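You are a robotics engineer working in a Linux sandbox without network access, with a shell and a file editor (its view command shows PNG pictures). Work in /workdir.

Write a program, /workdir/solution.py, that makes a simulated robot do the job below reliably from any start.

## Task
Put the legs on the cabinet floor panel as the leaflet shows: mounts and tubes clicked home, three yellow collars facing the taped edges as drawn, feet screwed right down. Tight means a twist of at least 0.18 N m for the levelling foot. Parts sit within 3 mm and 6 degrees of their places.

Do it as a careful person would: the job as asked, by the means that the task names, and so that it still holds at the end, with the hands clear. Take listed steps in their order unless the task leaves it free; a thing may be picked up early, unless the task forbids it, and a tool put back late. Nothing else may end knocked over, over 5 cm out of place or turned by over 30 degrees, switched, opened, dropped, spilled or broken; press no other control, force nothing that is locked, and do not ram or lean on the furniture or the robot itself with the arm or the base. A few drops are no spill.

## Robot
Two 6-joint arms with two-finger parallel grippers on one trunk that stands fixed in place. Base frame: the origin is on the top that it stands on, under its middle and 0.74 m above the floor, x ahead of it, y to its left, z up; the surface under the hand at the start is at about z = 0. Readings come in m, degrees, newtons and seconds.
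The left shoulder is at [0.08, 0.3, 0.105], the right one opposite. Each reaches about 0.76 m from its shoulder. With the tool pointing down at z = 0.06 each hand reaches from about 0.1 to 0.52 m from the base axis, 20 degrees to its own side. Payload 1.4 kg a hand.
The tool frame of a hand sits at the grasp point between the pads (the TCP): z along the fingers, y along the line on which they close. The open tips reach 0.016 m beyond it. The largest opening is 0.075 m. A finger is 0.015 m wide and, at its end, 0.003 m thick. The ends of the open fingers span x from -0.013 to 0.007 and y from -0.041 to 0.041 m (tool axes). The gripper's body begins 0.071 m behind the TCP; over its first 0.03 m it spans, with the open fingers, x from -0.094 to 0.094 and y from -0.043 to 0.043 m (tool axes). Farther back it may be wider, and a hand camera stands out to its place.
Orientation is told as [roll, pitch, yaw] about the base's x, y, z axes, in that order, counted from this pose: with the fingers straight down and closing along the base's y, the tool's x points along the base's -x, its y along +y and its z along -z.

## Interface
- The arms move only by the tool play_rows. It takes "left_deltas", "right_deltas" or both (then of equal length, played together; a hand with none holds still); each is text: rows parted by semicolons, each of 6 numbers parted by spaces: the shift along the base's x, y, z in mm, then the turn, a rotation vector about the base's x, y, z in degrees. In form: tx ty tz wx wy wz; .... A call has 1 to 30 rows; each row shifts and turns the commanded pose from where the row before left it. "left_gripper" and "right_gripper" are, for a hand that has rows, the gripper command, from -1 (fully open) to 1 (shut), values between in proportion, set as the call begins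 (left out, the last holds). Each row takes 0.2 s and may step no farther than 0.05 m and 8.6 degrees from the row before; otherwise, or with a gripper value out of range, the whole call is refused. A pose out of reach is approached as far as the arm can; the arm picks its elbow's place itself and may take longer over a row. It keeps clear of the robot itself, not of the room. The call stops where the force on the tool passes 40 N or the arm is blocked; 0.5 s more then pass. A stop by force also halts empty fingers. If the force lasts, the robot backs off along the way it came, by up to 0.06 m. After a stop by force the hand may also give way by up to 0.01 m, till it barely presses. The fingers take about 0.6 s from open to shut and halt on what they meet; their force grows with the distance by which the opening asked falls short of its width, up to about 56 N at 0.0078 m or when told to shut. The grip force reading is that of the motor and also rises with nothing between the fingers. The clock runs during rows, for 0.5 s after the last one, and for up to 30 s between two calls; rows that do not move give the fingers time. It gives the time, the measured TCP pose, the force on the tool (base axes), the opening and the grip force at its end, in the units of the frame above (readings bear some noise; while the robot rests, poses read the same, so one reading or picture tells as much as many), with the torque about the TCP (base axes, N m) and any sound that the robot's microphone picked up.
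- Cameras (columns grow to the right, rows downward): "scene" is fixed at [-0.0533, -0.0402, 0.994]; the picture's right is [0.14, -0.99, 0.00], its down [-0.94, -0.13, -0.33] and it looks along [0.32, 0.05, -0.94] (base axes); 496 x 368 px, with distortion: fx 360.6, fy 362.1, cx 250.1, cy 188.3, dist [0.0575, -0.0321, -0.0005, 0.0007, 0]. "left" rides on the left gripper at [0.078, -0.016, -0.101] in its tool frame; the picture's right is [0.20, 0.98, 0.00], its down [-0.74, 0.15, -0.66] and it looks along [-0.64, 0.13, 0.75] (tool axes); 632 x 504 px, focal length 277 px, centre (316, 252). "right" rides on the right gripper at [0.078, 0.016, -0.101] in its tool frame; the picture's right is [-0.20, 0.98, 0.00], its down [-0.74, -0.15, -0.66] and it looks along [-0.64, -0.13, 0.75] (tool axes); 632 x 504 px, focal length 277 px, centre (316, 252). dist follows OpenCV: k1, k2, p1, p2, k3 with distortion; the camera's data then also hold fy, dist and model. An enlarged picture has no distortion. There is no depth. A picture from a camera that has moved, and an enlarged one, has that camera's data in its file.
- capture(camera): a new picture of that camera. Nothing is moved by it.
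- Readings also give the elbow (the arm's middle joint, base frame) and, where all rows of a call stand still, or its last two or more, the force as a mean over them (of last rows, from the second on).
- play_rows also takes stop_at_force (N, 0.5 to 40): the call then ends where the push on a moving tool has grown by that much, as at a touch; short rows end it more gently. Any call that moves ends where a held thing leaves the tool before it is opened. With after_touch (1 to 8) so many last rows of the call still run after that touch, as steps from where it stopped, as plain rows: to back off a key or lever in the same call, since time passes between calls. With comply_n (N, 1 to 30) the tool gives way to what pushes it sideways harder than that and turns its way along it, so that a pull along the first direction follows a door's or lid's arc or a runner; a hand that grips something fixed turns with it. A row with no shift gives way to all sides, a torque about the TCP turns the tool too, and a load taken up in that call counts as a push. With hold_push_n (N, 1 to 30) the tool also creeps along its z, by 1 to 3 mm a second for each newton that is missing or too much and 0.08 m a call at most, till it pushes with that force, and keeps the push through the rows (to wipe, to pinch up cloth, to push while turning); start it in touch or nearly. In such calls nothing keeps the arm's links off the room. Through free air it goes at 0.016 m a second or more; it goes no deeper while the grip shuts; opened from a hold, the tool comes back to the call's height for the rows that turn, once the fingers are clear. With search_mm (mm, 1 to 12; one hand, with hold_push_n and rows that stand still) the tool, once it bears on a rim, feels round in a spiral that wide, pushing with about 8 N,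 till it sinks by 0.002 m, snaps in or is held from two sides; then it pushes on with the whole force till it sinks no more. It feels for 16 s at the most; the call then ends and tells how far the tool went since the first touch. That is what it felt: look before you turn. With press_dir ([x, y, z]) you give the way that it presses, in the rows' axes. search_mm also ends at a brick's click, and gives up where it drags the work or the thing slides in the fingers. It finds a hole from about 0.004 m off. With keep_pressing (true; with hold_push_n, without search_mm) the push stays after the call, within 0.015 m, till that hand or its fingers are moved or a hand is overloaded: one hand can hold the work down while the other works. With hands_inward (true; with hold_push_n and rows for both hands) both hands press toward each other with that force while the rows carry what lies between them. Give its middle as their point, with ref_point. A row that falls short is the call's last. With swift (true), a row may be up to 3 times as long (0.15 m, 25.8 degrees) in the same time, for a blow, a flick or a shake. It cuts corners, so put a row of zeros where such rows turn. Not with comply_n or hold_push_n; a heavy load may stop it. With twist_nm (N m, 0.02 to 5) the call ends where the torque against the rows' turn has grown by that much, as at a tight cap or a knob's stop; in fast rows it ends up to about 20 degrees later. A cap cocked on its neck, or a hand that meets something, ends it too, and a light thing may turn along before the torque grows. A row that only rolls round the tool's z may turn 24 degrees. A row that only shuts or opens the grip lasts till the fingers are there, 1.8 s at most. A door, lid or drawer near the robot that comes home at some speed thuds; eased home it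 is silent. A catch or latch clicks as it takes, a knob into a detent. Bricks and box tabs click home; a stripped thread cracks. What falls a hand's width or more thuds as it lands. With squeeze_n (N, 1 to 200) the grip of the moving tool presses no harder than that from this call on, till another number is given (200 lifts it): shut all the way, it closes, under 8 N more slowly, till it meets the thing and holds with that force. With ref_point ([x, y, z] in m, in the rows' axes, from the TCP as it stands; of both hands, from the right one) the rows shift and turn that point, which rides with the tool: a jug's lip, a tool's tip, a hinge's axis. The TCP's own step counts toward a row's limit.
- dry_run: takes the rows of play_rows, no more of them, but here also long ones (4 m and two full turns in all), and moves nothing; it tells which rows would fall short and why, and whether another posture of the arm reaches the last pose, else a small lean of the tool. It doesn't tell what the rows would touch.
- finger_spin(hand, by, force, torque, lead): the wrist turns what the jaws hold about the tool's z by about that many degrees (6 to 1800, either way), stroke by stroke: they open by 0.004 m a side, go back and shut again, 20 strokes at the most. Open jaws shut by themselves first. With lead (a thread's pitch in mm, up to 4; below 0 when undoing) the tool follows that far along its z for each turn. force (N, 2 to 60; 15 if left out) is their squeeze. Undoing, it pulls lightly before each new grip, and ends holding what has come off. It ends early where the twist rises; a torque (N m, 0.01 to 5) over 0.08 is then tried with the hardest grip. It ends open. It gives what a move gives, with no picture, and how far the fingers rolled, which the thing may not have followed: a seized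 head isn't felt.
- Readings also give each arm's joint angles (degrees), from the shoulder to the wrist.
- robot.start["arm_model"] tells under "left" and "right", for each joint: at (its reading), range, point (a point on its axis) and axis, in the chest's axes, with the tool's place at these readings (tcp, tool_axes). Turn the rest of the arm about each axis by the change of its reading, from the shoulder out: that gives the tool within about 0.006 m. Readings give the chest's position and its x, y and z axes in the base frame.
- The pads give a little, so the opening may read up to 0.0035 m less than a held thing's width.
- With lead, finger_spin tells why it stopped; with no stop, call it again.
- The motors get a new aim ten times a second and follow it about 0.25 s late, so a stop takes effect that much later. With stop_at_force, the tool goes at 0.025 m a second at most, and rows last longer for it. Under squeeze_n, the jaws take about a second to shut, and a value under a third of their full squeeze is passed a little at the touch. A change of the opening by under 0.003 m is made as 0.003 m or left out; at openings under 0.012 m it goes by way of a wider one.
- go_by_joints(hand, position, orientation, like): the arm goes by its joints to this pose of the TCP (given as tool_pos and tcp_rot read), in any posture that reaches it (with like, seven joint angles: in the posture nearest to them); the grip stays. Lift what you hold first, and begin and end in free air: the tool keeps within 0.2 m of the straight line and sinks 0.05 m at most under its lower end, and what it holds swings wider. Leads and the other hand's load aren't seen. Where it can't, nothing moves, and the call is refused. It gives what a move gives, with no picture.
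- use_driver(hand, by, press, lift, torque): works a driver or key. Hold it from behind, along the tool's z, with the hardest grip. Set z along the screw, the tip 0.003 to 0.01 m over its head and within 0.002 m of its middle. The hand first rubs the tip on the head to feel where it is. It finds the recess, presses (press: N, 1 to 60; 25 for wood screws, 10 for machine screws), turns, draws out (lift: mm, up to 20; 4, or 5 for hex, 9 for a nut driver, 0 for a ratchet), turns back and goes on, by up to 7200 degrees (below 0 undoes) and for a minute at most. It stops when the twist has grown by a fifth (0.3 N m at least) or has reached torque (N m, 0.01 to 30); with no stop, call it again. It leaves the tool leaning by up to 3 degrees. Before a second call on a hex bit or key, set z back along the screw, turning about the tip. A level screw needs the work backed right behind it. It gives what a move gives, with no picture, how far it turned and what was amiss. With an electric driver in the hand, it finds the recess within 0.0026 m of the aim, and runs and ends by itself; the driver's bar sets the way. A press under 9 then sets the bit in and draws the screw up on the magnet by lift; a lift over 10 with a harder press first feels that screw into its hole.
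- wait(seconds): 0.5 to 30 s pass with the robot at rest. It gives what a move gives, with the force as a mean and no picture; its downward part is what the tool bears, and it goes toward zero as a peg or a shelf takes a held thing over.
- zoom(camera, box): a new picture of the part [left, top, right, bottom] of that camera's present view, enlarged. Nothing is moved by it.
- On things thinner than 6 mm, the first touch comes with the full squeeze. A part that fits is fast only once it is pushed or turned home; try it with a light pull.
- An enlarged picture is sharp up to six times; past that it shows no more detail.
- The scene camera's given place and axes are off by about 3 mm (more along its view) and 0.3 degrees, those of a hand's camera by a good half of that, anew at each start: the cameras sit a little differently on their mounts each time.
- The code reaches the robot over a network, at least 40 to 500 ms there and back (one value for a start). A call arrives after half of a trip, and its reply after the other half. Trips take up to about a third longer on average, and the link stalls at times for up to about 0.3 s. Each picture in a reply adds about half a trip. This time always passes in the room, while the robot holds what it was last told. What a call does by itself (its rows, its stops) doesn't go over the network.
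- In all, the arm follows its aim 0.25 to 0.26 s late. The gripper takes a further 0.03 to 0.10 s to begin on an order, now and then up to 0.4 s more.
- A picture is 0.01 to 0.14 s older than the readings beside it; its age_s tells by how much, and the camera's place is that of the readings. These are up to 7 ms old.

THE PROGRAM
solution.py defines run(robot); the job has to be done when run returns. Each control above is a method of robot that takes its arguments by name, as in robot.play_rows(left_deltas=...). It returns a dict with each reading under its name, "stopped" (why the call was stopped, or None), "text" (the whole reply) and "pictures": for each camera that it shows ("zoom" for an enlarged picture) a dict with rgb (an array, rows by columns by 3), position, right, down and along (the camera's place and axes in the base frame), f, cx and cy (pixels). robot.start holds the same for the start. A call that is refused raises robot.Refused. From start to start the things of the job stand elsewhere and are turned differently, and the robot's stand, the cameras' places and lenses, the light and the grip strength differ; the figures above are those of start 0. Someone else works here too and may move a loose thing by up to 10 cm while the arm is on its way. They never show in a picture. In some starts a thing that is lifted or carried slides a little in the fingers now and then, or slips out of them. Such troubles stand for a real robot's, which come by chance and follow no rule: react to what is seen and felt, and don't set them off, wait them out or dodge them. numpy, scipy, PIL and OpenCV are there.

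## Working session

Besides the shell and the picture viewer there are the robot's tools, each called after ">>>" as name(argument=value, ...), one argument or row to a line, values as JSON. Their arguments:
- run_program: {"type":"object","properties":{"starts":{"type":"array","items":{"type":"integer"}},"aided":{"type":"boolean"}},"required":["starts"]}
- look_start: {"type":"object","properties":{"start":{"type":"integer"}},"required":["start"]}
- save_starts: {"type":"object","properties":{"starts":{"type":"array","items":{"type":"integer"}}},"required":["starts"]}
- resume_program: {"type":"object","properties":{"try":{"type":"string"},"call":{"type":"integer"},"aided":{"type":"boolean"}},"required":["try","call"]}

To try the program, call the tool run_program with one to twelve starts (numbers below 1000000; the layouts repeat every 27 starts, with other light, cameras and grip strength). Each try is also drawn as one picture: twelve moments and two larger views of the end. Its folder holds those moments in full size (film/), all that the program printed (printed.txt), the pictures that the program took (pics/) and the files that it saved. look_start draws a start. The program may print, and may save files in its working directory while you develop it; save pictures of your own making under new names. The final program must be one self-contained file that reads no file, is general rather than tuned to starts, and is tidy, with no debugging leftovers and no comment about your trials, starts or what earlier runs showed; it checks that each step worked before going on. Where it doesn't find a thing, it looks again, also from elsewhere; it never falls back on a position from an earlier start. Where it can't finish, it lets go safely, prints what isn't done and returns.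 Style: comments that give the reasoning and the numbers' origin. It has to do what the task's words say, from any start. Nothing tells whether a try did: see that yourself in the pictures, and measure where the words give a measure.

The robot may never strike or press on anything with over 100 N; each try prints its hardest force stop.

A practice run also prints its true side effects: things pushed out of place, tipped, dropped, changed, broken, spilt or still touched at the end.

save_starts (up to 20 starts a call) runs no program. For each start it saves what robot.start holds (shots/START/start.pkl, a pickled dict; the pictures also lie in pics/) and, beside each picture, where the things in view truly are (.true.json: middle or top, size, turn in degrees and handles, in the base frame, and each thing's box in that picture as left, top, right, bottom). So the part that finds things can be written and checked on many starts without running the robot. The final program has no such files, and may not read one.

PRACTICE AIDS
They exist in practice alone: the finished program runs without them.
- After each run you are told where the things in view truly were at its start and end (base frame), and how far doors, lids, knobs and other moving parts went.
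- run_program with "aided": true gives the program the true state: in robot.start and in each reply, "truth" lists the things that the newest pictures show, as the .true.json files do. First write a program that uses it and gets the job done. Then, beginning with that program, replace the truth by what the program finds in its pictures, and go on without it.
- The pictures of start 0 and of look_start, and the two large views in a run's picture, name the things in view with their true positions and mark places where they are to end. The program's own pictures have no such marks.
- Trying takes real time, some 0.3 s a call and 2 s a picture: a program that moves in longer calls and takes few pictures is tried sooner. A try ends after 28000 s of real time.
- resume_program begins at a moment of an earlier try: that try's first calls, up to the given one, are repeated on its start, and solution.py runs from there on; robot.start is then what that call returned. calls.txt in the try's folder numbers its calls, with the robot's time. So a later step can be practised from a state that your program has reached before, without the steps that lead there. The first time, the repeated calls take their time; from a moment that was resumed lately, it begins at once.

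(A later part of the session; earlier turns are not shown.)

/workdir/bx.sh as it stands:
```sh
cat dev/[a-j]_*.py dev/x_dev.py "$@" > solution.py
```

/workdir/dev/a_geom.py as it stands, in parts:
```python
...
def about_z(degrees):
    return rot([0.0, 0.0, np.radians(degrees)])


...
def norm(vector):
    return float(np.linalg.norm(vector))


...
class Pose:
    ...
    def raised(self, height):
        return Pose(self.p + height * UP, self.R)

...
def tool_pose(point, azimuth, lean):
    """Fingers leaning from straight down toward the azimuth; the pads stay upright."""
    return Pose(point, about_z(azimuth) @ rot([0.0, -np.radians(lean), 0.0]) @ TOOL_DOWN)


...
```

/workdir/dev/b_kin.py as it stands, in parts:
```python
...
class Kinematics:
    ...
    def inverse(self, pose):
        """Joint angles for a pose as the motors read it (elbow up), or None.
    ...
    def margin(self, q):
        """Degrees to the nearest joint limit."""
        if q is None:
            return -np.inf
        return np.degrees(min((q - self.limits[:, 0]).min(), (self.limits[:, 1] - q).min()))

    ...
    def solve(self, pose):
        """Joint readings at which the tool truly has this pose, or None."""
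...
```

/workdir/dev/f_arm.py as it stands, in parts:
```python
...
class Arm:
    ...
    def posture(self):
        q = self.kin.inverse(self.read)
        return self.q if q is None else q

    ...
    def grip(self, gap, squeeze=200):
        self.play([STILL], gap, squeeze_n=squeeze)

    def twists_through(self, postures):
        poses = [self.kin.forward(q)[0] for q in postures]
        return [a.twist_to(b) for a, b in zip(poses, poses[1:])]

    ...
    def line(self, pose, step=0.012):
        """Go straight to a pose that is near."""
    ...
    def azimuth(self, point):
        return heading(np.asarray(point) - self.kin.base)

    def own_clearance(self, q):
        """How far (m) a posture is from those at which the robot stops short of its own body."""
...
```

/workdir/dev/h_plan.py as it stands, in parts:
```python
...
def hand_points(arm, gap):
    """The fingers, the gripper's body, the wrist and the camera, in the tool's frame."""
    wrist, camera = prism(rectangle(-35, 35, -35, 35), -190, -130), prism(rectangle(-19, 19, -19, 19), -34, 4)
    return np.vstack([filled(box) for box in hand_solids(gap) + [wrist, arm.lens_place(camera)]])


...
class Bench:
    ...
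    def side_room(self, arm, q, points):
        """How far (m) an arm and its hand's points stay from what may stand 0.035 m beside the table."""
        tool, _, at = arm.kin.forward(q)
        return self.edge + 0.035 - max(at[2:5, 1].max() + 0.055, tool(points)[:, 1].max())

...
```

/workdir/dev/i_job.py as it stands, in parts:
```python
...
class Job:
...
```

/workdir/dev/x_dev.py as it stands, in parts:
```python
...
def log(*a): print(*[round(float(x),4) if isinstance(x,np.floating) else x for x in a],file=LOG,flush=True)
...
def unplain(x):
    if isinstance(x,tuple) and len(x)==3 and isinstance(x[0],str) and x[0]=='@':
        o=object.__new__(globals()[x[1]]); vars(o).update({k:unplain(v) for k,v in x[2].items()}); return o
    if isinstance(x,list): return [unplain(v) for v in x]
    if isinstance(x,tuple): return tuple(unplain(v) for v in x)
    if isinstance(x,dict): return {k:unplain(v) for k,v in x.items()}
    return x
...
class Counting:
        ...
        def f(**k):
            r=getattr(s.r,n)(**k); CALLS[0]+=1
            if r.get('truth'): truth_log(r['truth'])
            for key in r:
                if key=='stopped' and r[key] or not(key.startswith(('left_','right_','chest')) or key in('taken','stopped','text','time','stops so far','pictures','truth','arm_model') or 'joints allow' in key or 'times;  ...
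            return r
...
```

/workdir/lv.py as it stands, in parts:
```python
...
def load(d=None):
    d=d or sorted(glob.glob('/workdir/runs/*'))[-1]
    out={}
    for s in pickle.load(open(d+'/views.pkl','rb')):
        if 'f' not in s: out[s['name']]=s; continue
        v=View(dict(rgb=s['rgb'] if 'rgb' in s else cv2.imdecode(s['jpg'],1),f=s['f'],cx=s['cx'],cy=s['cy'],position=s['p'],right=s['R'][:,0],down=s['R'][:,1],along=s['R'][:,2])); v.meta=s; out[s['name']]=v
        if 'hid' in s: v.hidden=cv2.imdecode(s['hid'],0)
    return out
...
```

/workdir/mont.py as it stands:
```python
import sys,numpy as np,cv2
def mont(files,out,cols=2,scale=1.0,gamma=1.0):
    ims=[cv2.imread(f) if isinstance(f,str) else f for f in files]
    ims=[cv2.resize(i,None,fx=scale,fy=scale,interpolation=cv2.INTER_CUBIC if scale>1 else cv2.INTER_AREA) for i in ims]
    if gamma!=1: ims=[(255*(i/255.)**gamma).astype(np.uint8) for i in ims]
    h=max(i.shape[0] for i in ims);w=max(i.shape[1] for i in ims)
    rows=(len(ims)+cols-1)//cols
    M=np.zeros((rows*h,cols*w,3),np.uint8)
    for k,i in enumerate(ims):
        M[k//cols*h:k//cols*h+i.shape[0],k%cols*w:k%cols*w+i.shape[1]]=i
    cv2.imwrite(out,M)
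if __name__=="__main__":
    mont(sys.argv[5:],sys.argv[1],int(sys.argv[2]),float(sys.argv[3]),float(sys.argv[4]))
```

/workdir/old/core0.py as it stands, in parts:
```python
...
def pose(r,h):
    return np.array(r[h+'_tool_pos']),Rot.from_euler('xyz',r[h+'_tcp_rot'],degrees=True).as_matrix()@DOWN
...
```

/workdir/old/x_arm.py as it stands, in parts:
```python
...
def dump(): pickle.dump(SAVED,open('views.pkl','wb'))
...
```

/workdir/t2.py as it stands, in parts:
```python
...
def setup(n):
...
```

View /workdir/v/a.png

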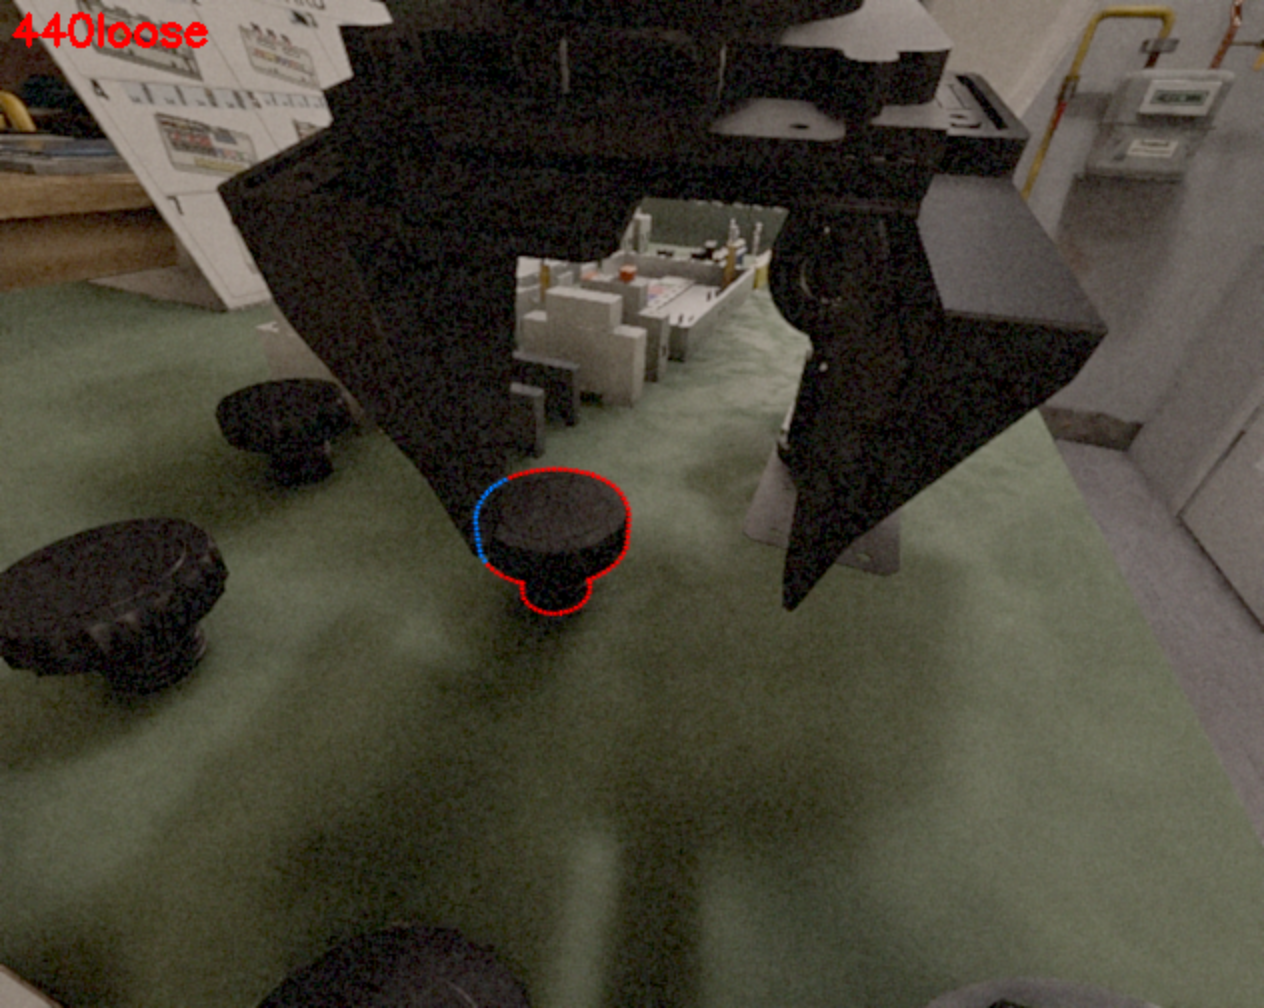

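```bash
cd /workdir && for d in runs/03[3-6]_*; do echo "== $d"; grep -B2 -A1 "TROUBLE" $d/log.txt | grep -v "^--" | cut -c1-170 | head -24; done 2>/dev/null | head -230
```

```text
== runs/033_start1
== runs/034_start1
   ! 176 right hand would fall short : row 13, 14, 15, 16, 17 (row 13: the arm would meet the other arm; short by 0.01 m and 1.0 degrees; no clear posture reaches the las
   ! 177 right hand would fall short : row 13, 14, 15, 16, 17 (row 13: the arm would meet the other arm; short by 0.005 m and 0.0 degrees; no clear posture reaches the la
TROUBLE there is no mount within reach
@ 177 cpu 116 real 530
== runs/034_start10
MOVE mount 2 left 0.1 [271.94 335.88  -0.48] lean 0 t 148.4 plans 0
   loose 0.14 0.24 [-14.78  -4.47  -0.7 ] -1.5
TROUBLE a mount isn't where it was
@ 99 cpu 27 real 214
MOVE mount 2 left 0.1 [245.66 286.05  -0.5 ] lean 0 t 229.7 plans 0
   loose 0.99 0.24 [-0.2   0.4   0.89] -0.1
TROUBLE a collar isn't where it was
@ 159 cpu 44 real 317
== runs/034_start11
   loose 0.73 0.29 [ 0.32  0.44 -0.16] -0.2
   grip 0.0525 [4.3 1.3 2. ] [-0.4   0.96 -0.28]
TROUBLE the fingers missed a collar
@ 413 cpu 60 real 662
== runs/034_start12
MOVE mount 1 left 0.4 [194.34 354.38  -0.35] lean 0 t 169.1 plans 0
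   loose 0.12 0.21 [11.15 -7.14 -0.08] -1.1
TROUBLE a mount isn't where it was
@ 121 cpu 25 real 244
   home -0.7 [-3.   0.7  7.8] 3
@ 240 cpu 49 real 419
TROUBLE there is no mount within reach
@ 240 cpu 50 real 420
survey 11 12 [('c', 497, 237, 0), ('c', 428, 439, 0), ('c', 399, 319, 0), ('t', 367, -43, 0), ('t', 491, -56, 0), ('t', 375, -145, 0), ('t', 476, -166, -1), ('f', 280, -1
survey 11 12 [('c', 496, 238, 1), ('c', 428, 438, 1), ('c', 398, 319, 1), ('t', 476, -166, 0), ('t', 492, -54, -1), ('t', 368, -43, -2), ('t', 376, -146, -1), ('f', 165, 
TROUBLE there is no mount within reach
@ 292 cpu 66 real 508
survey 11 12 [('c', 498, 237, 0), ('c', 429, 439, 0), ('c', 399, 320, 0), ('t', 368, -44, 0), ('t', 375, -146, 0), ('t', 492, -56, 0), ('f', 281, -145, 0), ('t', 476, -16
survey 11 12 [('c', 496, 238, 2), ('c', 428, 438, 1), ('c', 399, 318, 1), ('t', 476, -166, 0), ('t', 492, -55, 0), ('t', 369, -44, -1), ('t', 377, -147, -1), ('f', 165, -
TROUBLE there is no mount within reach
@ 343 cpu 81 real 591
survey 11 12 [('c', 498, 237, 0), ('c', 428, 439, 0), ('c', 399, 319, 1), ('t', 368, -45, 0), ('t', 492, -56, 0), ('t', 376, -147, -1), ('f', 281, -145, 0), ('t', 476, -1
survey 11 12 [('c', 496, 238, 2), ('c', 428, 438, 2), ('c', 399, 319, 1), ('t', 476, -166, 0), ('t', 492, -56, 1), ('t', 369, -44, -2), ('t', 376, -146, -1), ('f', 165, -
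TROUBLE there is no mount within reach
@ 394 cpu 97 real 681
survey 11 12 [('c', 498, 237, -1), ('c', 429, 439, 0), ('c', 398, 319, 1), ('t', 368, -44, 0), ('t', 492, -56, 0), ('t', 376, -146, 0), ('f', 281, -145, 0), ('t', 477, -1
survey 11 12 [('c', 496, 238, 2), ('c', 428, 438, 1), ('c', 399, 319, 1), ('t', 476, -166, 0), ('t', 492, -56, 0), ('t', 369, -44, -2), ('t', 376, -146, -1), ('f', 165, -
TROUBLE there is no mount within reach
@ 445 cpu 112 real 766
== runs/034_start2
   aimed 4 [ 0.02  0.48 -0.75]
   hold [-0.7   0.63 -1.  ] 0.0485 [ 3.6 -2.4  1.1]
TROUBLE the fingers missed a fitted collar
@ 484 cpu 59 real 726
   aimed 1 [0.26 0.12 0.89]
   hold [-0.86 -0.65  0.5 ] 0.049 [ 4.9 -4.   3.1]
TROUBLE the fingers missed a fitted collar
@ 526 cpu 62 real 781
   aimed 1 [0.61 0.11 1.45]
   hold [-0.82 -0.87  0.64] 0.049 [-3.9  3.   0.3]
TROUBLE the fingers missed a fitted collar
@ 759 cpu 76 real 1074
   aimed 0 [-0.68 -0.04 -1.33]
   hold [-1.92 -1.62 -2.18] 0.0485 [-5.2  2.7  0.2]
TROUBLE the fingers missed a fitted collar
@ 845 cpu 82 real 1178
   aimed 1 [-0.94  0.25  0.1 ]
   hold [-2.   -1.52  0.55] 0.0509 [-2.   0.   0.7]
TROUBLE the fingers missed a fitted collar
@ 886 cpu 86 real 1229
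   aimed 2 [-1.04 -0.23 -0.28]
   ! 974 stopped : stopped in row 1 (left hand): the held thing left the tool; the commanded pose is now the measured one
TROUBLE stopped in row 1 (left hand): the held thing left the tool; the commanded pose is now the measured one
@ 974 cpu 92 real 1339
== runs/034_start3
   ! 166 stopped : stopped in row 10 (left hand): the arm was blocked (forearm on something outside); the commanded pose is now the measured one
   ! 166 the left forearm leant on something, up to 12 N : 
TROUBLE stopped in row 10 (left hand): the arm was blocked (forearm on something outside); the commanded pose is now the measured one
@ 166 cpu 31 real 290
   ! 193 stopped : stopped in row 11 (left hand): the arm was blocked (forearm on something outside); the commanded pose is now the measured one
   ! 193 the left forearm leant on something, up to 17 N : 
TROUBLE stopped in row 11 (left hand): the arm was blocked (forearm on something outside); the commanded pose is now the measured one
@ 193 cpu 40 real 348
   ! 220 the left forearm leant on something, up to 55 N : 
   ! 220 hardest press of base, trunk or arm so far : 53 N
TROUBLE stopped in row 11 (left hand): the arm was blocked (forearm on something outside); the commanded pose is now the measured one
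@ 220 cpu 49 real 393
   ! 247 the left forearm leant on something, up to 17 N : 
   ! 247 hardest press of base, trunk or arm so far : 53 N
TROUBLE stopped in row 11 (left hand): the arm was blocked (forearm on something outside); the commanded pose is now the measured one
@ 247 cpu 58 real 436
   ! 274 the left forearm leant on something, up to 19 N : 
   ! 274 hardest press of base, trunk or arm so far : 53 N
TROUBLE stopped in row 10 (left hand): the arm was blocked (forearm on something outside); the commanded pose is now the measured one
@ 274 cpu 67 real 472
   ! 301 the left forearm leant on something, up to 19 N : 
   ! 301 hardest press of base, trunk or arm so far : 53 N
TROUBLE stopped in row 11 (left hand): the arm was blocked (forearm on something outside); the commanded pose is now the measured one
@ 301 cpu 76 real 513
== runs/034_start4
== runs/034_start5
MOVE mount 2 left 0.9 [230.17 443.22  -1.09] lean 15 t 193.8 plans 0
   loose 0.07 0.22 [-1.96  7.31  1.61] 0.5
TROUBLE a mount isn't where it was
@ 121 cpu 30 real 265
   grip 0.0426 [-1.4  0.8  1.5] [-1.75 -0.47  1.12]
   held 0.39 0.19 [-10.82   1.18   7.38] [-0.84 -7.67 -1.54] y 1.01
TROUBLE the collar can't be made out in the fingers
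@ 471 cpu 67 real 765
MOVE collar 0 left 2.1 [295.25 132.12  17.43] lean 20 t 764.0 plans 0
   loose 0.74 0.29 [-0.99 -4.06 -2.68] 1.7
TROUBLE the left hand is held up 15 mm short
@ 514 cpu 72 real 829
== runs/034_start6
   ! 167 stopped : stopped in row 21 (left hand): the force on the tool passed its limit at 40 N (the readings are from after the stop); the commanded pose is now the mea
   ! 167 the left forearm leant on something, up to 5 N : 
TROUBLE stopped in row 21 (left hand): the force on the tool passed its limit at 40 N (the readings are from after the stop); the commanded pose is now the measured one
@ 167 cpu 70 real 408
== runs/034_start7
MOVE mount 3 left 0.1 [294.16 334.09  -0.33] lean 0 t 78.8 plans 0
   loose 0.26 0.22 [-2.61  9.35  1.62] -1.1
TROUBLE a mount isn't where it was
@ 66 cpu 20 real 175
MOVE collar 0 left 0.8 [498.69 360.52  -0.12] lean 15 t 563.2 plans 0
   loose 0.72 0.28 [-1.41  1.5   0.6 ] 0.1
TROUBLE the left hand is held up 16 mm short
@ 415 cpu 70 real 673
== runs/034_start8
   loose 0.9 0.31 [0.45 0.99 0.59] 1.1
   grip 0.0 [-1.6  0.6 -0.5] [ 0.1  -0.96  2.48]
TROUBLE the fingers missed a collar
@ 339 cpu 56 real 578
== runs/034_start9
   panel 0.84 1.4 [-0.36  0.3   0.1 ] 0.05
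   fitted foot 0 0.98 0.09 [-0.14  0.2   8.98] 4.9
TROUBLE the right hand is held up 5 mm short
@ 833 cpu 105 real 1329
== runs/035_start1
== runs/036_start1
== runs/036_start10
   ! 162 left hand would fall short : row 17 (row 17: the arm would meet the robot's body; short by 0.022 m and 0.0 degrees; no clear posture reaches the last pose from h
   ! 163 left hand would fall short : row 13, 14, 15, 16, 17 (row 13: the arm would meet the robot's body; short by 0.021 m and 13.0 degrees; no clear posture reaches the
TROUBLE there is no mount within reach
@ 163 cpu 51 real 396
   panel again [330.82  53.57  18.  ] -4.5 1.0
survey 12 12 0.412 [('c', 418, 252, 1), ('c', 418, 323, 0), ('c', 486, 278, 1), ('t', 375, -248, -1), ('t', 380, -154, -1), ('t', 492, -139, -1), ('m', 147, 338, 0), ('t'
TROUBLE there is no mount within reach
@ 195 cpu 76 real 477
   panel again [330.82  53.58  18.  ] -4.5 1.0
survey 12 12 0.412 [('c', 416, 253, 2), ('c', 418, 323, 0), ('c', 487, 275, 0), ('t', 374, -249, -1), ('t', 380, -154, -1), ('t', 493, -139, -1), ('m', 147, 338, 0), ('t'
TROUBLE there is no mount within reach
@ 226 cpu 101 real 571
   panel again [330.82  53.58  18.  ] -4.5 1.0
survey 12 12 0.412 [('c', 418, 252, 2), ('c', 418, 323, 1), ('c', 486, 275, 1), ('t', 374, -248, 0), ('t', 492, -139, -1), ('t', 380, -154, -1), ('m', 147, 338, 0), ('t',
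TROUBLE there is no mount within reach
@ 257 cpu 127 real 661
   panel again [330.82  53.58  18.  ] -4.5 1.0
survey 12 12 0.412 [('c', 418, 252, 1), ('c', 483, 278, -1), ('c', 418, 323, 0), ('t', 374, -248, 0), ('t', 380, -154, -1), ('t', 492, -138, -1), ('m', 147, 337, 1), ('t'
TROUBLE there is no mount within reach
@ 288 cpu 152 real 751
   panel again [330.82  53.58  18.  ] -4.5 1.0
survey 12 12 0.412 [('c', 418, 252, 1), ('c', 486, 276, 0), ('c', 419, 324, 1), ('t', 375, -249, -1), ('t', 380, -155, -1), ('t', 492, -139, -1), ('m', 147, 338, 0), ('t'
TROUBLE there is no mount within reach
@ 319 cpu 176 real 839
== runs/036_start11
== runs/036_start12
== runs/036_start13
   ! 427 stopped : stopped in row 9 (left hand): the held thing left the tool; the commanded pose is now the measured one
   ! 427 heard : thud
TROUBLE stopped in row 9 (left hand): the held thing left the tool; the commanded pose is now the measured one
@ 427 cpu 85 real 926
   panel 0.85 1.52 [ 0.31  0.4  -0.74] -0.09
   fitted foot 0 0.98 0.1 [ 0.3  -0.9   6.81] 45.5
TROUBLE the right hand is held up 5 mm short
@ 981 cpu 128 real 2043
== runs/036_start14
   panel 0.84 1.64 [0.12 0.62 1.14] 0.0
   fitted foot 0 1.0 0.07 [ 0.03 -0.37  8.63] 48.8
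TROUBLE the right hand is held up 6 mm short
@ 941 cpu 105 real 1922
   panel 0.85 0.82 [-0.29  0.01  0.44] -0.04
   fitted foot 0 0.93 0.11 [ 0.08 -0.06  5.5 ] 51.3
TROUBLE the left hand is held up 5 mm short
@ 1024 cpu 109 real 2028
   hold [-0.79  0.68 -1.67] 0.0529 [0.4 0.  0. ]
   ! 1081 stopped : stopped in row 10 (right hand): the arm was blocked; the commanded pose is now the measured one
TROUBLE stopped in row 10 (right hand): the arm was blocked; the commanded pose is now the measured one
@ 1081 cpu 112 real 2093
== runs/036_start2
MOVE tube 3 left 0.7 [376.07 -56.42  -0.35] lean 20 t 287.9 plans 0
   loose 0.98 0.2 [ 0.58 -0.29 -0.24] -0.5
TROUBLE the left hand is held up 5 mm short
@ 245 cpu 45 real 527
== runs/036_start3
== runs/036_start5
   panel 0.88 1.24 [ 0.03 -0.12 -1.  ] -0.01
   fitted foot 0 0.96 0.11 [-0.71 -0.47  4.83] 27.0
TROUBLE the left hand is held up 5 mm short
@ 950 cpu 95 real 2048
   panel 0.81 1.66 [0.09 0.32 0.02] 0.03
   fitted foot 0 0.93 0.07 [-0.04 -1.04  4.16] 28.9
TROUBLE the right hand is held up 6 mm short
@ 1006 cpu 98 real 2111
== runs/036_start6
== runs/036_start7
MOVE foot 3 left 0.4 [105.91 -88.65  -0.61] lean 15 t 590.0 plans 0
   loose 0.23 0.17 [10.48 -9.9   0.33] -0.9
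TROUBLE a foot isn't where it was
@ 440 cpu 70 real 892
   collar 2 1.1 -2.5
@ 929 cpu 109 real 1932
TROUBLE there is no foot within reach
@ 929 cpu 110 real 1933
survey 0 1 0.512 []
survey 0 1 0.512 []
TROUBLE there is no foot within reach
@ 995 cpu 119 real 1999
survey 0 1 0.512 []
survey 0 1 0.512 []
TROUBLE there is no foot within reach
@ 1060 cpu 127 real 2067
survey 0 1 0.512 []
survey 0 1 0.512 []
TROUBLE there is no foot within reach
@ 1125 cpu 136 real 2138
survey 0 1 0.512 []
survey 0 1 0.512 []
TROUBLE there is no foot within reach
@ 1190 cpu 146 real 2212
== runs/036_start8
   panel 0.82 1.45 [-0.74  1.36 -0.82] 0.2
   fitted foot 0 1.0 0.09 [-0.04 -0.4   1.75] -3.5
TROUBLE the right hand is held up 5 mm short
@ 979 cpu 96 real 2101
```

```bash
cd /workdir && cat t25.py; cat t2.py; sed -n 1,60p runs/036_start10/log.txt | cut -c1-330 | grep -v "press\|aim\|sunk\|held\|panel\|grip\|home"; cat dev/b_kin.py
```

```text
from lv import *
d,tag,kind,x,y=sys.argv[1],sys.argv[2],sys.argv[3],float(sys.argv[4]),float(sys.argv[5])
V=load('runs/'+d); views=[v for n,v in V.items() if n.startswith(tag+'survey')]
S=[p for p in pickle.load(open(f'runs/{d}/points.pkl','rb')) if p[0]>=int(tag)][0][1]
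exec(open('dev/x_dev.py').read().split('def checkpoint')[0].split('def plain')[1].join(['def plain','']))
b=unplain(S[2]['bench']); others=solids_of(b.fitted_parts())
P=Part(kind,flat_pose(x,y,0)); ims=[]
for v in views:
    u=v.project(P.middle())
    if v.depth(P.middle())>.05 and v.inside(u):
        im=bgr(v,name=False); m=colour_masks(v); im2=im.copy(); im2[m['black']]=(0,0,0); im2[m['mat']]=(0,160,0); im2[v.hidden>0]=(255,0,0)
        r=int(.07*v.scale(P.middle())); c=lambda im:cv2.resize(cv2.getRectSubPix(im,(2*r,2*r),tuple(u)),(200,200))
        ims.append(np.vstack([c(im),c(im2)]))
mont(ims,'v/a.png',7,1)
for s,k,p in likely_places(views,others,b.panel):
    if norm(p.p[:2]-[x,y])<.04:
        part=Part(k,p); print(round(s,2),k,p.p,fit_standing(clearest(views,part,others,3),part,others,(3,6),(0,45) if k=='mount' else (0,)),part.pose.p)
print([ (round(s,2),k,p.p[:2]) for s,k,p in likely_places(views,others,b.panel)][:12])
from lv import *
import lv,time,json
lv.log=lambda *a:None
class Fake: pass
def setup(n):
    r=Fake(); r.start=pickle.load(open(f'shots/{n}/start.pkl','rb'))
    arms=[Arm(None,s,r.start) for s in('left','right')]
    T={}
    for f in glob.glob(f'shots/{n}/**/*.true.json',recursive=True):
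        J=json.load(open(f)); J=J if isinstance(J,list) else J.get('things',J)
        for t in J: T[(t['name'],tuple(t['centre']))]=t
    panel,parts=truth_parts(list(T.values())); b=Bench(panel); b.loose=[Part(k,P) for k,P in parts]; b.edge=.508 if panel.p[1]>.1 else .408
    for d in glob.glob(f'runs/017_start{n}/map.pkl')[:n!=7]:
        M=pickle.load(open(d,'rb')); b.clutter=M['H']; b.clutter[footprints(ROBOT_STANDS,.03)]=.02
    return arms,b
def put(a,q):
    a.q=q; a.read=a.kin.forward(q)[0]; a.pose=a.kin.true_pose(q)
if __name__=='__main__':
  for n in map(int,sys.argv[1:]):
    arms,b=setup(n); t=time.time(); out=[]
    for kind in list(HANDLING):
        for it in range(10):
            if not b.open_legs(kind): break
            m=b.next_move(arms,kind)
            if m is None: out.append(kind+' NONE%d'%len([p for p in b.loose if p.kind==kind])); break
            a=m.arm; lean=round(np.degrees(np.arcsin(m.grasp.R[2,0]*-1))*-1)
            put(a,a.kin.solve((m.part.pose*m.grasp).raised(.0)))
            pts=np.vstack([hand_points(a,HANDLING[kind].width),m.grasp.inv()(np.vstack(SHAPES[kind])[::3])])
            goal=(m.goal*m.grasp).raised(HANDLING[kind].entry+.012 if m.leg is not None else .015)
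            r=b.route(a,goal,pts,b.posts(m.part),.03)
            cl=min(b.clearance(a.kin.true_pose(q)(pts),b.posts(m.part))[0] for q in r[1]) if r else -1
            out.append(f"{kind[0]}{'~' if m.leg is None else m.leg}{a.side[0].upper()}{-lean}:{m.cost:.1f}[{1000*a.own_clearance(a.q):.0f}]"+(f"({cl*1000:.0f})" if cl<.02 else ''))
            if m.leg is None: m.part.pose=m.goal
            else: b.loose.remove(m.part); b.fitted[m.leg][kind]=b.panel.inv()*m.goal
    print(n,round(time.time()-t),' '.join(out),flush=True)
@ 0 cpu 0 real 0
cal left [0.28 0.4  0.91 0.46 0.54 0.59 0.43] [-0.08  2.89  0.76]
cal right [0.62 0.3  0.28 0.57 0.18 0.6  0.97 0.87] [ 1.47  0.98 -1.8 ]
survey 15 15 0.412 [('c', 416, 252, 2), ('c', 484, 276, 1), ('c', 417, 324, 0), ('m', 271, 335, 0), ('t', 379, -155, 0), ('t', 490, -139, 0), ('m', 147, 338, 0), ('t', 375, -249, 0), ('m', 283, 253, 1), ('f', 106, -122, -1), ('f', 287, -149, 0), ('t', 487, -230, 0), ('m', 163, 257, 0), ('f', 255, -260, -1), ('f', 201, -178, 0)]
MOVE mount 3 left 0.1 [283.03 253.49   0.68] lean 0 t 84.7 plans 0
   loose 1.0 0.22 [ 0.77 -0.12 -0.22] -0.1
        true 82 leg mount 3 [ 1.67 -0.17 76.   -0.  ]
   ! 94 heard : snap
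@ 96 cpu 21 real 237
MOVE mount 1 left 0.1 [271.19 335.47  -0.25] lean 0 t 147.5 plans 0
   loose 0.97 0.23 [0.67 0.45 0.55] -0.1
        true 109 leg mount 1 [ 1.14  2.13 57.   -0.  ]
        true 114 leg mount 1 [ 1.31  0.13 37.   -1.  ]
        true 116 leg mount 1 [ 0.4  -0.95 37.   -0.  ]
   ! 122 heard : snap
@ 124 cpu 27 real 295
MOVE mount 2 left 0.2 [163.5  256.98  -0.02] lean 0 t 186.5 plans 0
   loose 0.98 0.24 [ 0.28 -0.03  0.79] -0.0
        true 141 leg mount 2 [  3.58   1.3   74.   -90.  ]
        true 143 leg mount 2 [ -1.48   1.86  46.   -91.  ]
        true 147 leg mount 2 [  0.86  -1.95  42.   -90.  ]
   ! 158 heard : snap
@ 160 cpu 32 real 357
   ! 161 left hand would fall short : row 17 (row 17: the arm would meet the robot's body; short by 0.007 m and 0.0 degrees; no clear posture reaches the last pose from here; it does with the tool turned by [-12.0, -2.0, 8.0] degrees abou
   ! 162 left hand would fall short : row 17 (row 17: the arm would meet the robot's body; short by 0.022 m and 0.0 degrees; no clear posture reaches the last pose from here; it does with the tool turned by [-13.0, 7.0, 5.0] degrees about
   ! 163 left hand would fall short : row 13, 14, 15, 16, 17 (row 13: the arm would meet the robot's body; short by 0.021 m and 13.0 degrees; no clear posture reaches the last pose from here; it does with the tool turned by [-12.0, 0.0, 8
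TROUBLE there is no mount within reach
@ 163 cpu 51 real 396
survey 12 12 0.412 [('c', 418, 252, 1), ('c', 418, 323, 0), ('c', 486, 278, 1), ('t', 375, -248, -1), ('t', 380, -154, -1), ('t', 492, -139, -1), ('m', 147, 338, 0), ('t', 489, -231, 0), ('f', 201, -178, -1), ('f', 255, -260, -1), ('f', 106, -122, -1), ('f', 287, -149, -1)]
TROUBLE there is no mount within reach
@ 195 cpu 76 real 477


JOINTS = [0, 1, 3, 4, 5, 6]    # the third of the seven readings is a joint that this arm lacks


class Kinematics:
    """The nominal arm of robot.start["arm_model"] and its errors, learnt from pictures."""

    # Errors: 6 joint offsets, 4 sags (rad per N m, joints 2 to 5), 6 backlashes, the arm's
    # stand (shift, tilt) and the camera's seat (shift, turn). Means and spreads are those of
    # hand-camera measurements of this arm; the seat's are the ones that the manual gives.
    ERROR_MEAN = np.r_[np.zeros(6), np.radians([0.04, 0.08, 0.24, 0.28]),
                       np.radians([-0.13, -0.01, -0.01, 0, -0.06, -0.04]),
                       0, 0, 0, 0, np.radians(-0.9), 0, np.zeros(6)]
    ERROR_SPREAD = np.r_[np.radians([1.0, 0.7, 0.7, 2.0, 2.0, 3.0]), np.radians([0.03, 0.06, 0.08, 0.2]),
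                         np.radians([0.03] * 6), 0.02, 0.012, 0.005, np.radians([0.4, 0.4, 0.6]),
                         [0.002] * 3, np.radians([0.17] * 3)]

    def __init__(self, model, chest):
        self.q0 = np.radians(model["at"])[JOINTS]
        self.limits = np.radians(model["range"])[JOINTS]
        self.points = np.array(model["point"])[JOINTS] + chest
        self.axes = np.array(model["axis"])[JOINTS]
        self.axes /= np.linalg.norm(self.axes, axis=1)[:, None]
        axes = Rotation.from_matrix(np.array(model["tool_axes"]).T).as_matrix()
        self.home = Pose(np.array(model["tcp"]) + chest, axes)
        self.base = self.points[0]
        self.cross = self.points[5] + self.axes[5] * ((self.points[4] - self.points[5]) @ self.axes[5])
        self.errors = self.ERROR_MEAN.copy()
        self.jaws = Pose()    # the middle between the pads lies up to 2.5 mm beside the TCP that is read

    def forward(self, q):
        """The tool's pose, and each joint's axis and a point on it."""
        R, t = np.eye(3), np.zeros(3)
        axes, points = np.empty((6, 3)), np.empty((6, 3))
        for i in range(6):
            axes[i], points[i] = R @ self.axes[i], R @ self.points[i] + t
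            R = R @ rot(self.axes[i] * (q[i] - self.q0[i]))
            t = points[i] - R @ self.points[i]
        return Pose(R @ self.home.p + t, R @ self.home.R), axes, points

    def inverse(self, pose):
        """Joint angles for a pose as the motors read it (elbow up), or None.

        Joints 2 to 4 are parallel, and the last two axes meet in the arm's plane."""
        (spin, pitch, _, _, swing, roll), (_, shoulder, elbow, wrist, _, _) = self.axes, self.points
        target = (pose * self.home.inv())(self.cross)
        d1 = angle_about(spin, self.cross - self.base, target - self.base)
        back = rot(-spin * d1)
        turn = back @ pose.R @ self.home.R.T
        d234 = angle_about(pitch, roll, turn @ roll)
        tipped = rot(pitch * d234)
        d5 = angle_about(swing, roll, tipped.T @ turn @ roll)
        d6 = angle_about(roll, swing, rot(-swing * d5) @ tipped.T @ turn @ swing)
        span = self.base + back @ (target - self.base) - tipped @ (self.cross - wrist) - shoulder
        upper, fore = elbow - shoulder, wrist - elbow
        cosine = (span @ span - upper @ upper - fore @ fore) / (2 * norm(upper) * norm(fore))
        if abs(cosine) > 1:
            return None
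        d3 = np.arccos(cosine) - angle_about(pitch, upper, fore)
        d2 = angle_about(pitch, upper + rot(pitch * d3) @ fore, span)
        return self.q0 + wrap(np.array([d1, d2, d3, d234 - d2 - d3, d5, d6]), 2 * np.pi)

    def jacobian(self, q):
        tool, axes, points = self.forward(q)
        return np.vstack([np.cross(axes, tool.p - points).T, axes.T])

    def margin(self, q):
        """Degrees to the nearest joint limit."""
        if q is None:
            return -np.inf
        return np.degrees(min((q - self.limits[:, 0]).min(), (self.limits[:, 1] - q).min()))

    def gravity_torques(self, q):
        """From rough link masses (kg); only the shape matters, the sag factors are fitted."""
        tool, axes, at = self.forward(q)
        centres = np.array([(at[1] + at[2]) / 2, (at[2] + at[3]) / 2, (at[3] + at[4]) / 2, at[5],
                            tool.p - 0.11 * tool.R[:, 2]])
        weights = 9.81 * np.array([1.4, 1.0, 0.45, 0.4, 0.6])
        torques = np.zeros(6)
        for i in range(1, 6):
            moment = weights[i - 1:] @ (centres[i - 1:] - at[i])
            torques[i] = axes[i, 1] * moment[0] - axes[i, 0] * moment[1]
        return torques

    def correction(self, q, direction, errors=None, torques=None):
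        """The motion that takes the tool from where it is read to where it is."""
        e = self.errors if errors is None else errors
        torques = self.gravity_torques(q) if torques is None else torques
        bend = e[:6] + e[10:16] * direction
        bend[1:5] += e[6:10] * torques[1:5]
        stand = Pose().turned_about(self.base, rot(e[19:22])).shifted(e[16:19])
        return stand * self.forward(q + bend)[0] * self.forward(q)[0].inv()

    def camera_seat(self, errors=None):
        e = self.errors if errors is None else errors
        return Pose(e[22:25], rot(e[25:28]))

    def solve(self, pose):
        """Joint readings at which the tool truly has this pose, or None."""
        pose = pose * self.jaws.inv()
        q = self.inverse(pose)
        for _ in range(2):
            if q is not None:
                q = self.inverse(self.correction(q, 0.0).inv() * pose)
        return q

    def true_pose(self, q):
        return self.correction(q, 0.0) * self.forward(q)[0] * self.jaws

    def calibrate(self, shots):
        """Fit the errors to shots: (q, direction, given camera pose, seen pose, its weights).

        Returns each shot's misfit in standard deviations."""
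        torques = [self.gravity_torques(shot[0]) for shot in shots]

        def misfit(x):
            e = self.ERROR_MEAN + x * self.ERROR_SPREAD
            seat = self.camera_seat(e)
            return np.concatenate([weights @ seen.twist_to(self.correction(q, direction, e, torque) * given * seat)
                                   for (q, direction, given, seen, weights), torque in zip(shots, torques)])

        x, trust = (self.errors - self.ERROR_MEAN) / self.ERROR_SPREAD, np.ones(6 * len(shots))
        for _ in range(3):
            misses = misfit(x)
            rows = np.array([misfit(x + 0.01 * unit) - misses for unit in np.eye(len(x))]).T / 0.01
            for _ in range(4):    # a shot that disagrees with the others loses its weight
                step = np.linalg.solve(rows.T * trust @ rows + np.eye(len(x)), -rows.T * trust @ misses - x)
                sizes = np.sqrt(((misses + rows @ step).reshape(-1, 6) ** 2).mean(axis=1))
                trust = np.repeat(1 / (1 + (sizes / 2) ** 2), 6)
            x = x + step
        self.errors = self.ERROR_MEAN + x * self.ERROR_SPREAD
        return sizes
```

```bash
cd /workdir && python3 - <<'E'
import cv2
im=cv2.imread('runs/036_start10/film/11_'+[f for f in __import__('os').listdir('runs/036_start10/film') if f.startswith('11_')][0][3:])
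print(im.shape); cv2.imwrite('v/a.png',im)
E
```

```text
(400, 640, 3)
```

View /workdir/v/a.png

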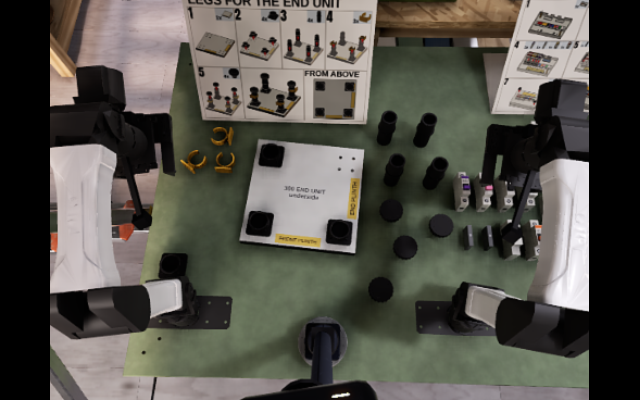

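```bash
cd /workdir && grep "would fall short" runs/036_start10/log.txt | head -8 | cut -c1-400; cat > ld.py <<'E'
from lv import *
exec(open('/workdir/dev/x_dev.py').read().split('def checkpoint')[0].split('def plain')[1].join(['def plain','']))
def job_at(d,call):
    S=[p for p in pickle.load(open(f'/workdir/runs/{d}/points.pkl','rb')) if p[0]>=call][0][1]
    j=unplain(S); j.bench.worked_out={}; j.bench.clutter=j.bench.clutter.astype(np.float32)
    return j
E
python3 - <<'E'
from ld import *
j=job_at('036_start10',160); b=j.bench; arm=j.arms[0]
part=[p for p in b.loose if p.kind=='mount'][0]; print(part.pose.p,part.pose.yaw, arm.kin.base, arm.kin.errors[16:19], np.degrees(arm.kin.limits))
posts=b.posts(part); pts=hand_points(arm,.062)
az=arm.azimuth(part.pose.p)
print('az',az)
for lean in (-70,-60,-50,-42,-35,-28,-21,-14,-7,0,8,15):
    row=[]
    for t in range(-120,121,15):
        P=tool_pose(part.pose.p+[0,0,.035],az+t,lean)
        q=arm.kin.solve(P); q2=arm.kin.solve(P.raised(.04))
        if q is None or q2 is None: row.append('     -      '); continue
        row.append('%3.0f/%3.0f/%3.0f '%(min(arm.kin.margin(q),arm.kin.margin(q2)),1000*arm.own_clearance(q),1000*b.side_room(arm,q,pts)))
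    print('%4d'%lean,''.join(row))
E
```

```text
   ! 161 left hand would fall short : row 17 (row 17: the arm would meet the robot's body; short by 0.007 m and 0.0 degrees; no clear posture reaches the last pose from here; it does with the tool turned by [-12.0, -2.0, 8.0] degrees abou
   ! 162 left hand would fall short : row 17 (row 17: the arm would meet the robot's body; short by 0.022 m and 0.0 degrees; no clear posture reaches the last pose from here; it does with the tool turned by [-13.0, 7.0, 5.0] degrees about
   ! 163 left hand would fall short : row 13, 14, 15, 16, 17 (row 13: the arm would meet the robot's body; short by 0.021 m and 13.0 degrees; no clear posture reaches the last pose from here; it does with the tool turned by [-12.0, 0.0, 8
[0.15 0.34 0.  ] 0.4992222237538468 [0.06 0.3  0.06] [ 0.01  0.   -0.  ] [[-148.  173.]
 [ -88.  118.]
 [   2.  175.]
 [ -88.   88.]
 [   2.  178.]
 [-118.  118.]]
az 23.3862920080388
 -70  14/-56/ 93  11/-38/ 92   8/-25/ 84   5/-19/ 78   2/-14/ 74   0/-10/ 72  -2/ -7/ 56  -3/ -6/ 17  -3/ -5/-38  -3/ -6/-87  -2/ -8/-128  -0/-11/-159   2/-15/-176   4/-30/-181   7/-52/-171  10/-58/-148  13/-58/-112 
 -60  12/-55/ 96  11/-39/ 95   9/-22/ 86   7/-15/ 79   5/ -9/ 75   3/ -5/ 71   1/ -2/ 55   0/  0/ 19  -0/  1/-34   0/  0/-81   1/ -2/-120   2/ -5/-149   4/-10/-166   6/-25/-170   9/-47/-160  11/-55/-137  12/-54/-103 
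 -50  11/-54/ 99  11/-40/ 97  10/-22/ 88   8/-12/ 81   7/ -5/ 76   5/ -0/ 68   4/  3/ 54   3/  5/ 21   3/  6/-27   3/  5/-71   4/  3/-107   5/ -1/-133   7/ -8/-148   8/-19/-151  10/-36/-142  11/-40/-121  11/-53/-89 
 -42  10/-51/ 77  11/-40/ 99  10/-25/ 89  10/ -9/ 82   8/ -3/ 76   7/  3/ 66   6/  6/ 53   6/  9/ 24   5/ 10/-20   6/  9/-60   6/  6/-92   7/  2/-116   8/ -6/-130   9/-16/-132  10/-25/-123  11/-38/-103  10/-51/-74 
 -35   9/-49/ 42  10/-41/ 71  11/-27/ 84  11/-11/ 83  10/ -3/ 77   9/ -0/ 63   8/  3/ 52   8/  7/ 27   8/ 11/-12   8/ 11/-48   8/  9/-78   9/  5/-99  10/ -5/-111  10/-14/-112  11/-24/-105  11/-39/-89   9/-49/-65 
 -28   8/-45/ 16  10/-41/ 49  11/-29/ 67  11/-14/ 74  11/ -4/ 74  11/ -4/ 61  10/ -2/ 51  10/  1/ 30  10/  5/ -6  10/ 10/-37  10/ 11/-64  11/  7/-84  11/ -3/-96  11/-13/-99  11/-27/-94  11/-39/-80   9/-46/-59 
 -21   8/-40/  4  10/-39/ 36  12/-31/ 50  12/-18/ 59  12/ -4/ 70  12/ -8/ 58  12/ -8/ 50  12/ -6/ 31  12/ -2/ -0  12/  5/-28  12/ 12/-52  12/  8/-69  12/ -1/-80  12/-15/-83  12/-29/-79  11/-39/-68   8/-41/-50 
 -14   8/-34/  9  10/-37/ 27  12/-32/ 34  13/-22/ 45  13/ -8/ 62  14/-10/ 55  14/-14/ 48  14/-14/ 32  14/ -9/  6  14/ -1/-18  14/  9/-38  14/  9/-53  14/ -5/-62  13/-19/-65  12/-31/-62  11/-37/-53   9/-38/-39 
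  -7   8/-38/ 10  10/-33/ 11  12/-32/ 18  13/-25/ 32  14/-13/ 51  15/-11/ 51  15/-19/ 47  16/-22/ 32  16/-17/ 11  16/ -7/ -6  15/  7/-22  15/  3/-34  14/-10/-42  14/-23/-44  12/-32/-42  11/-34/-36   8/-39/-25 
   0   7/-41/ -7  10/-28/ -6  12/-32/  3  13/-28/ 19  15/-18/ 42  16/-10/ 48  17/-24/ 45  17/-31/ 33  17/-25/ 14  17/-12/  1  17/  5/ -5  16/ -2/-13  15/-16/-19  14/-26/-21  12/-32/-20  10/-29/-15   8/-39/ -8 
   8   5/-42/-24   8/-24/-23  10/-30/-13  13/-31/  6  15/-24/ 31  17/-12/ 43  18/-25/ 43  19/-41/ 34  19/-34/ 17  19/-18/  7  18/ -2/  3  17/-10/  6  15/-22/ 10  13/-30/  9  11/-30/  4   8/-26/  1   6/-37/  5 
  15  -4/-41/-38   5/-27/-36   8/-27/-25  11/-33/ -5  14/-30/ 22  17/-19/ 37  18/-30/ 38  20/-44/ 35  20/-42/ 21  20/-26/ 13  19/ -6/ 11  17/-16/ 15  15/-27/ 26  12/-32/ 25   9/-28/ 14   6/-27/ 10  -2/-34/ 12 
```

```bash
cd /workdir && python3 - <<'E'
from t2 import *
for n in range(20):
    try: arms,b=setup(n)
    except Exception as e: print(n,e); continue
    L=sorted((norm((p.pose.p-a.kin.base)[:2]),p.kind,a.side,p.pose.p[:2]*1000) for p in b.loose for a in arms)[:3]
    print(n,np.round(b.panel.p[:2]*1000),b.edge,[(round(d*1000),k,s[0],np.round(p).astype(int).tolist()) for d,k,s,p in L])
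E
cp shots/10/pics/*scene*.png v/b.png 2>/dev/null || ls shots/10 shots/10/*; python3 -c "
import cv2
im=cv2.imread('v/b.png'); cv2.imwrite('v/a.png',cv2.resize(im[:, :260],None,fx=3,fy=3,interpolation=cv2.INTER_CUBIC))"
```

```text
0 [290.  59.] 0.408 [(117, 'mount', 'l', [163, 356]), (149, 'mount', 'l', [197, 241]), (164, 'foot', 'r', [182, -191])]
1 [345. 148.] 0.508 [(97, 'mount', 'l', [157, 302]), (167, 'mount', 'l', [151, 440]), (196, 'foot', 'r', [123, -114])]
2 [313. 137.] 0.508 [(132, 'mount', 'l', [183, 347]), (178, 'mount', 'l', [167, 442]), (204, 'foot', 'r', [89, -98])]
3 [350.  36.] 0.408 [(122, 'mount', 'l', [123, 195]), (151, 'mount', 'l', [210, 281]), (162, 'foot', 'r', [206, -229])]
4 [358.  57.] 0.408 [(127, 'mount', 'l', [182, 263]), (149, 'foot', 'r', [115, -162]), (155, 'mount', 'l', [148, 173])]
5 [328. 134.] 0.508 [(128, 'mount', 'l', [179, 347]), (199, 'foot', 'r', [209, -168]), (222, 'mount', 'l', [229, 444])]
6 [304.  38.] 0.408 [(108, 'mount', 'l', [163, 331]), (115, 'mount', 'l', [156, 236]), (171, 'foot', 'r', [229, -271])]
7 [292. 152.] 0.508 [(148, 'mount', 'l', [202, 340]), (182, 'mount', 'l', [177, 439]), (217, 'foot', 'r', [106, -88])]
8 [327.  34.] 0.408 [(124, 'mount', 'l', [164, 232]), (134, 'mount', 'l', [186, 344]), (197, 'foot', 'r', [253, -259])]
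9 [365.  40.] 0.408 [(129, 'foot', 'r', [171, -234]), (148, 'mount', 'l', [208, 307]), (169, 'mount', 'l', [127, 145])]
10 [336.  50.] 0.408 [(105, 'mount', 'l', [158, 337]), (121, 'mount', 'l', [173, 256]), (185, 'foot', 'r', [110, -122])]
11 [288. 131.] 0.508 [(111, 'mount', 'l', [168, 323]), (196, 'mount', 'l', [202, 435]), (219, 'foot', 'r', [165, -108])]
12 [302. 138.] 0.508 [(143, 'mount', 'l', [194, 351]), (174, 'mount', 'l', [153, 447]), (204, 'foot', 'r', [166, -126])]
13 [282.  62.] 0.408 [(95, 'mount', 'l', [155, 301]), (150, 'mount', 'l', [94, 154]), (178, 'foot', 'r', [138, -140])]
14 [356.  54.] 0.408 [(106, 'mount', 'l', [165, 286]), (144, 'mount', 'l', [151, 188]), (160, 'foot', 'r', [201, -225])]
15 [336. 147.] 0.508 [(117, 'mount', 'l', [142, 216]), (145, 'mount', 'l', [198, 343]), (185, 'foot', 'r', [192, -170])]
16 [273.  45.] 0.408 [(111, 'mount', 'l', [162, 344]), (138, 'mount', 'l', [190, 255]), (171, 'foot', 'r', [229, -273])]
17 [355.  54.] 0.408 [(139, 'mount', 'l', [193, 259]), (153, 'mount', 'l', [85, 149]), (222, 'foot', 'r', [207, -133])]
18 [307.  43.] 0.408 [(130, 'mount', 'l', [183, 342]), (169, 'mount', 'l', [105, 137]), (170, 'foot', 'r', [216, -232])]
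19 [300.  49.] 0.408 [(144, 'foot', 'r', [109, -165]), (150, 'mount', 'l', [108, 158]), (168, 'mount', 'l', [227, 320])]
```

View /workdir/v/a.png

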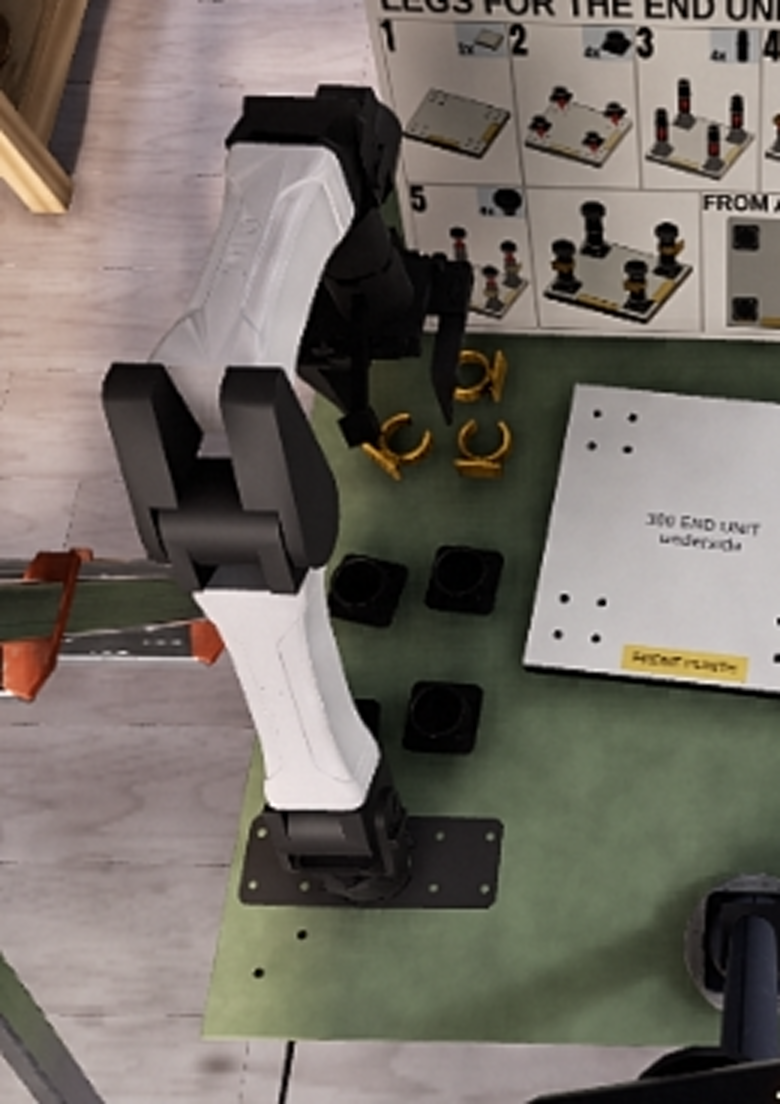

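```bash
cd /workdir && cat > dev/e12.py <<'E'

def run(robot):
    job=Job(robot); arm=job.arms[0]; kin=arm.kin; res={}
    arm.line(tool_pose(arm.pose.p+[-.03,0,.06],0,15))
    for gap in (0.062,0.025):
        arm.grip(gap)
        for z in (0.035,0.043):
            if gap<.03 and z>.04: continue
            log('gap',gap,'z',z)
            for lean in (-55,-48,-42,-35,-28,-21,-14,-7,0):
                row=[]
                for t in (-60,-45,-30,-15,0,15,30,45):
                    az=20
                    rs=np.linspace(.15,.065,18)
                    qs=[kin.inverse(tool_pose(kin.base*[1,1,0]+about_z(az)@[r,0,z],az+t,lean)) for r in rs]
                    if any(q is None for q in qs): row.append('   -    '); continue
                    path=list(np.linspace(arm.posture(),qs[0],13))+qs[1:]
                    rep=robot.dry_run(left_deltas=';'.join(map(row_of,arm.twists_through(path))))
                    s=re.search(r"fall short: row ([\d, ]+)",rep['text'])
                    bad=[int(x) for x in re.findall(r'\d+',s[1])] if s else []
                    ok=[r for i,r in enumerate(rs) if i+12 not in bad]
                    mine=[r for r,q in zip(rs,qs) if arm.own_clearance(q)>0 and kin.margin(q)>0]
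                    res[gap,z,lean,t]=(qs,bad,rep['text'])
                    row.append('%3d/%3d '%(1000*min(ok,default=.999),1000*min(mine,default=.999)))
                log('%4d'%lean,''.join(row))
    pickle.dump(res,open('scan.pkl','wb'))
E
sh bx.sh dev/e12.py
```

```text
(no output)
```

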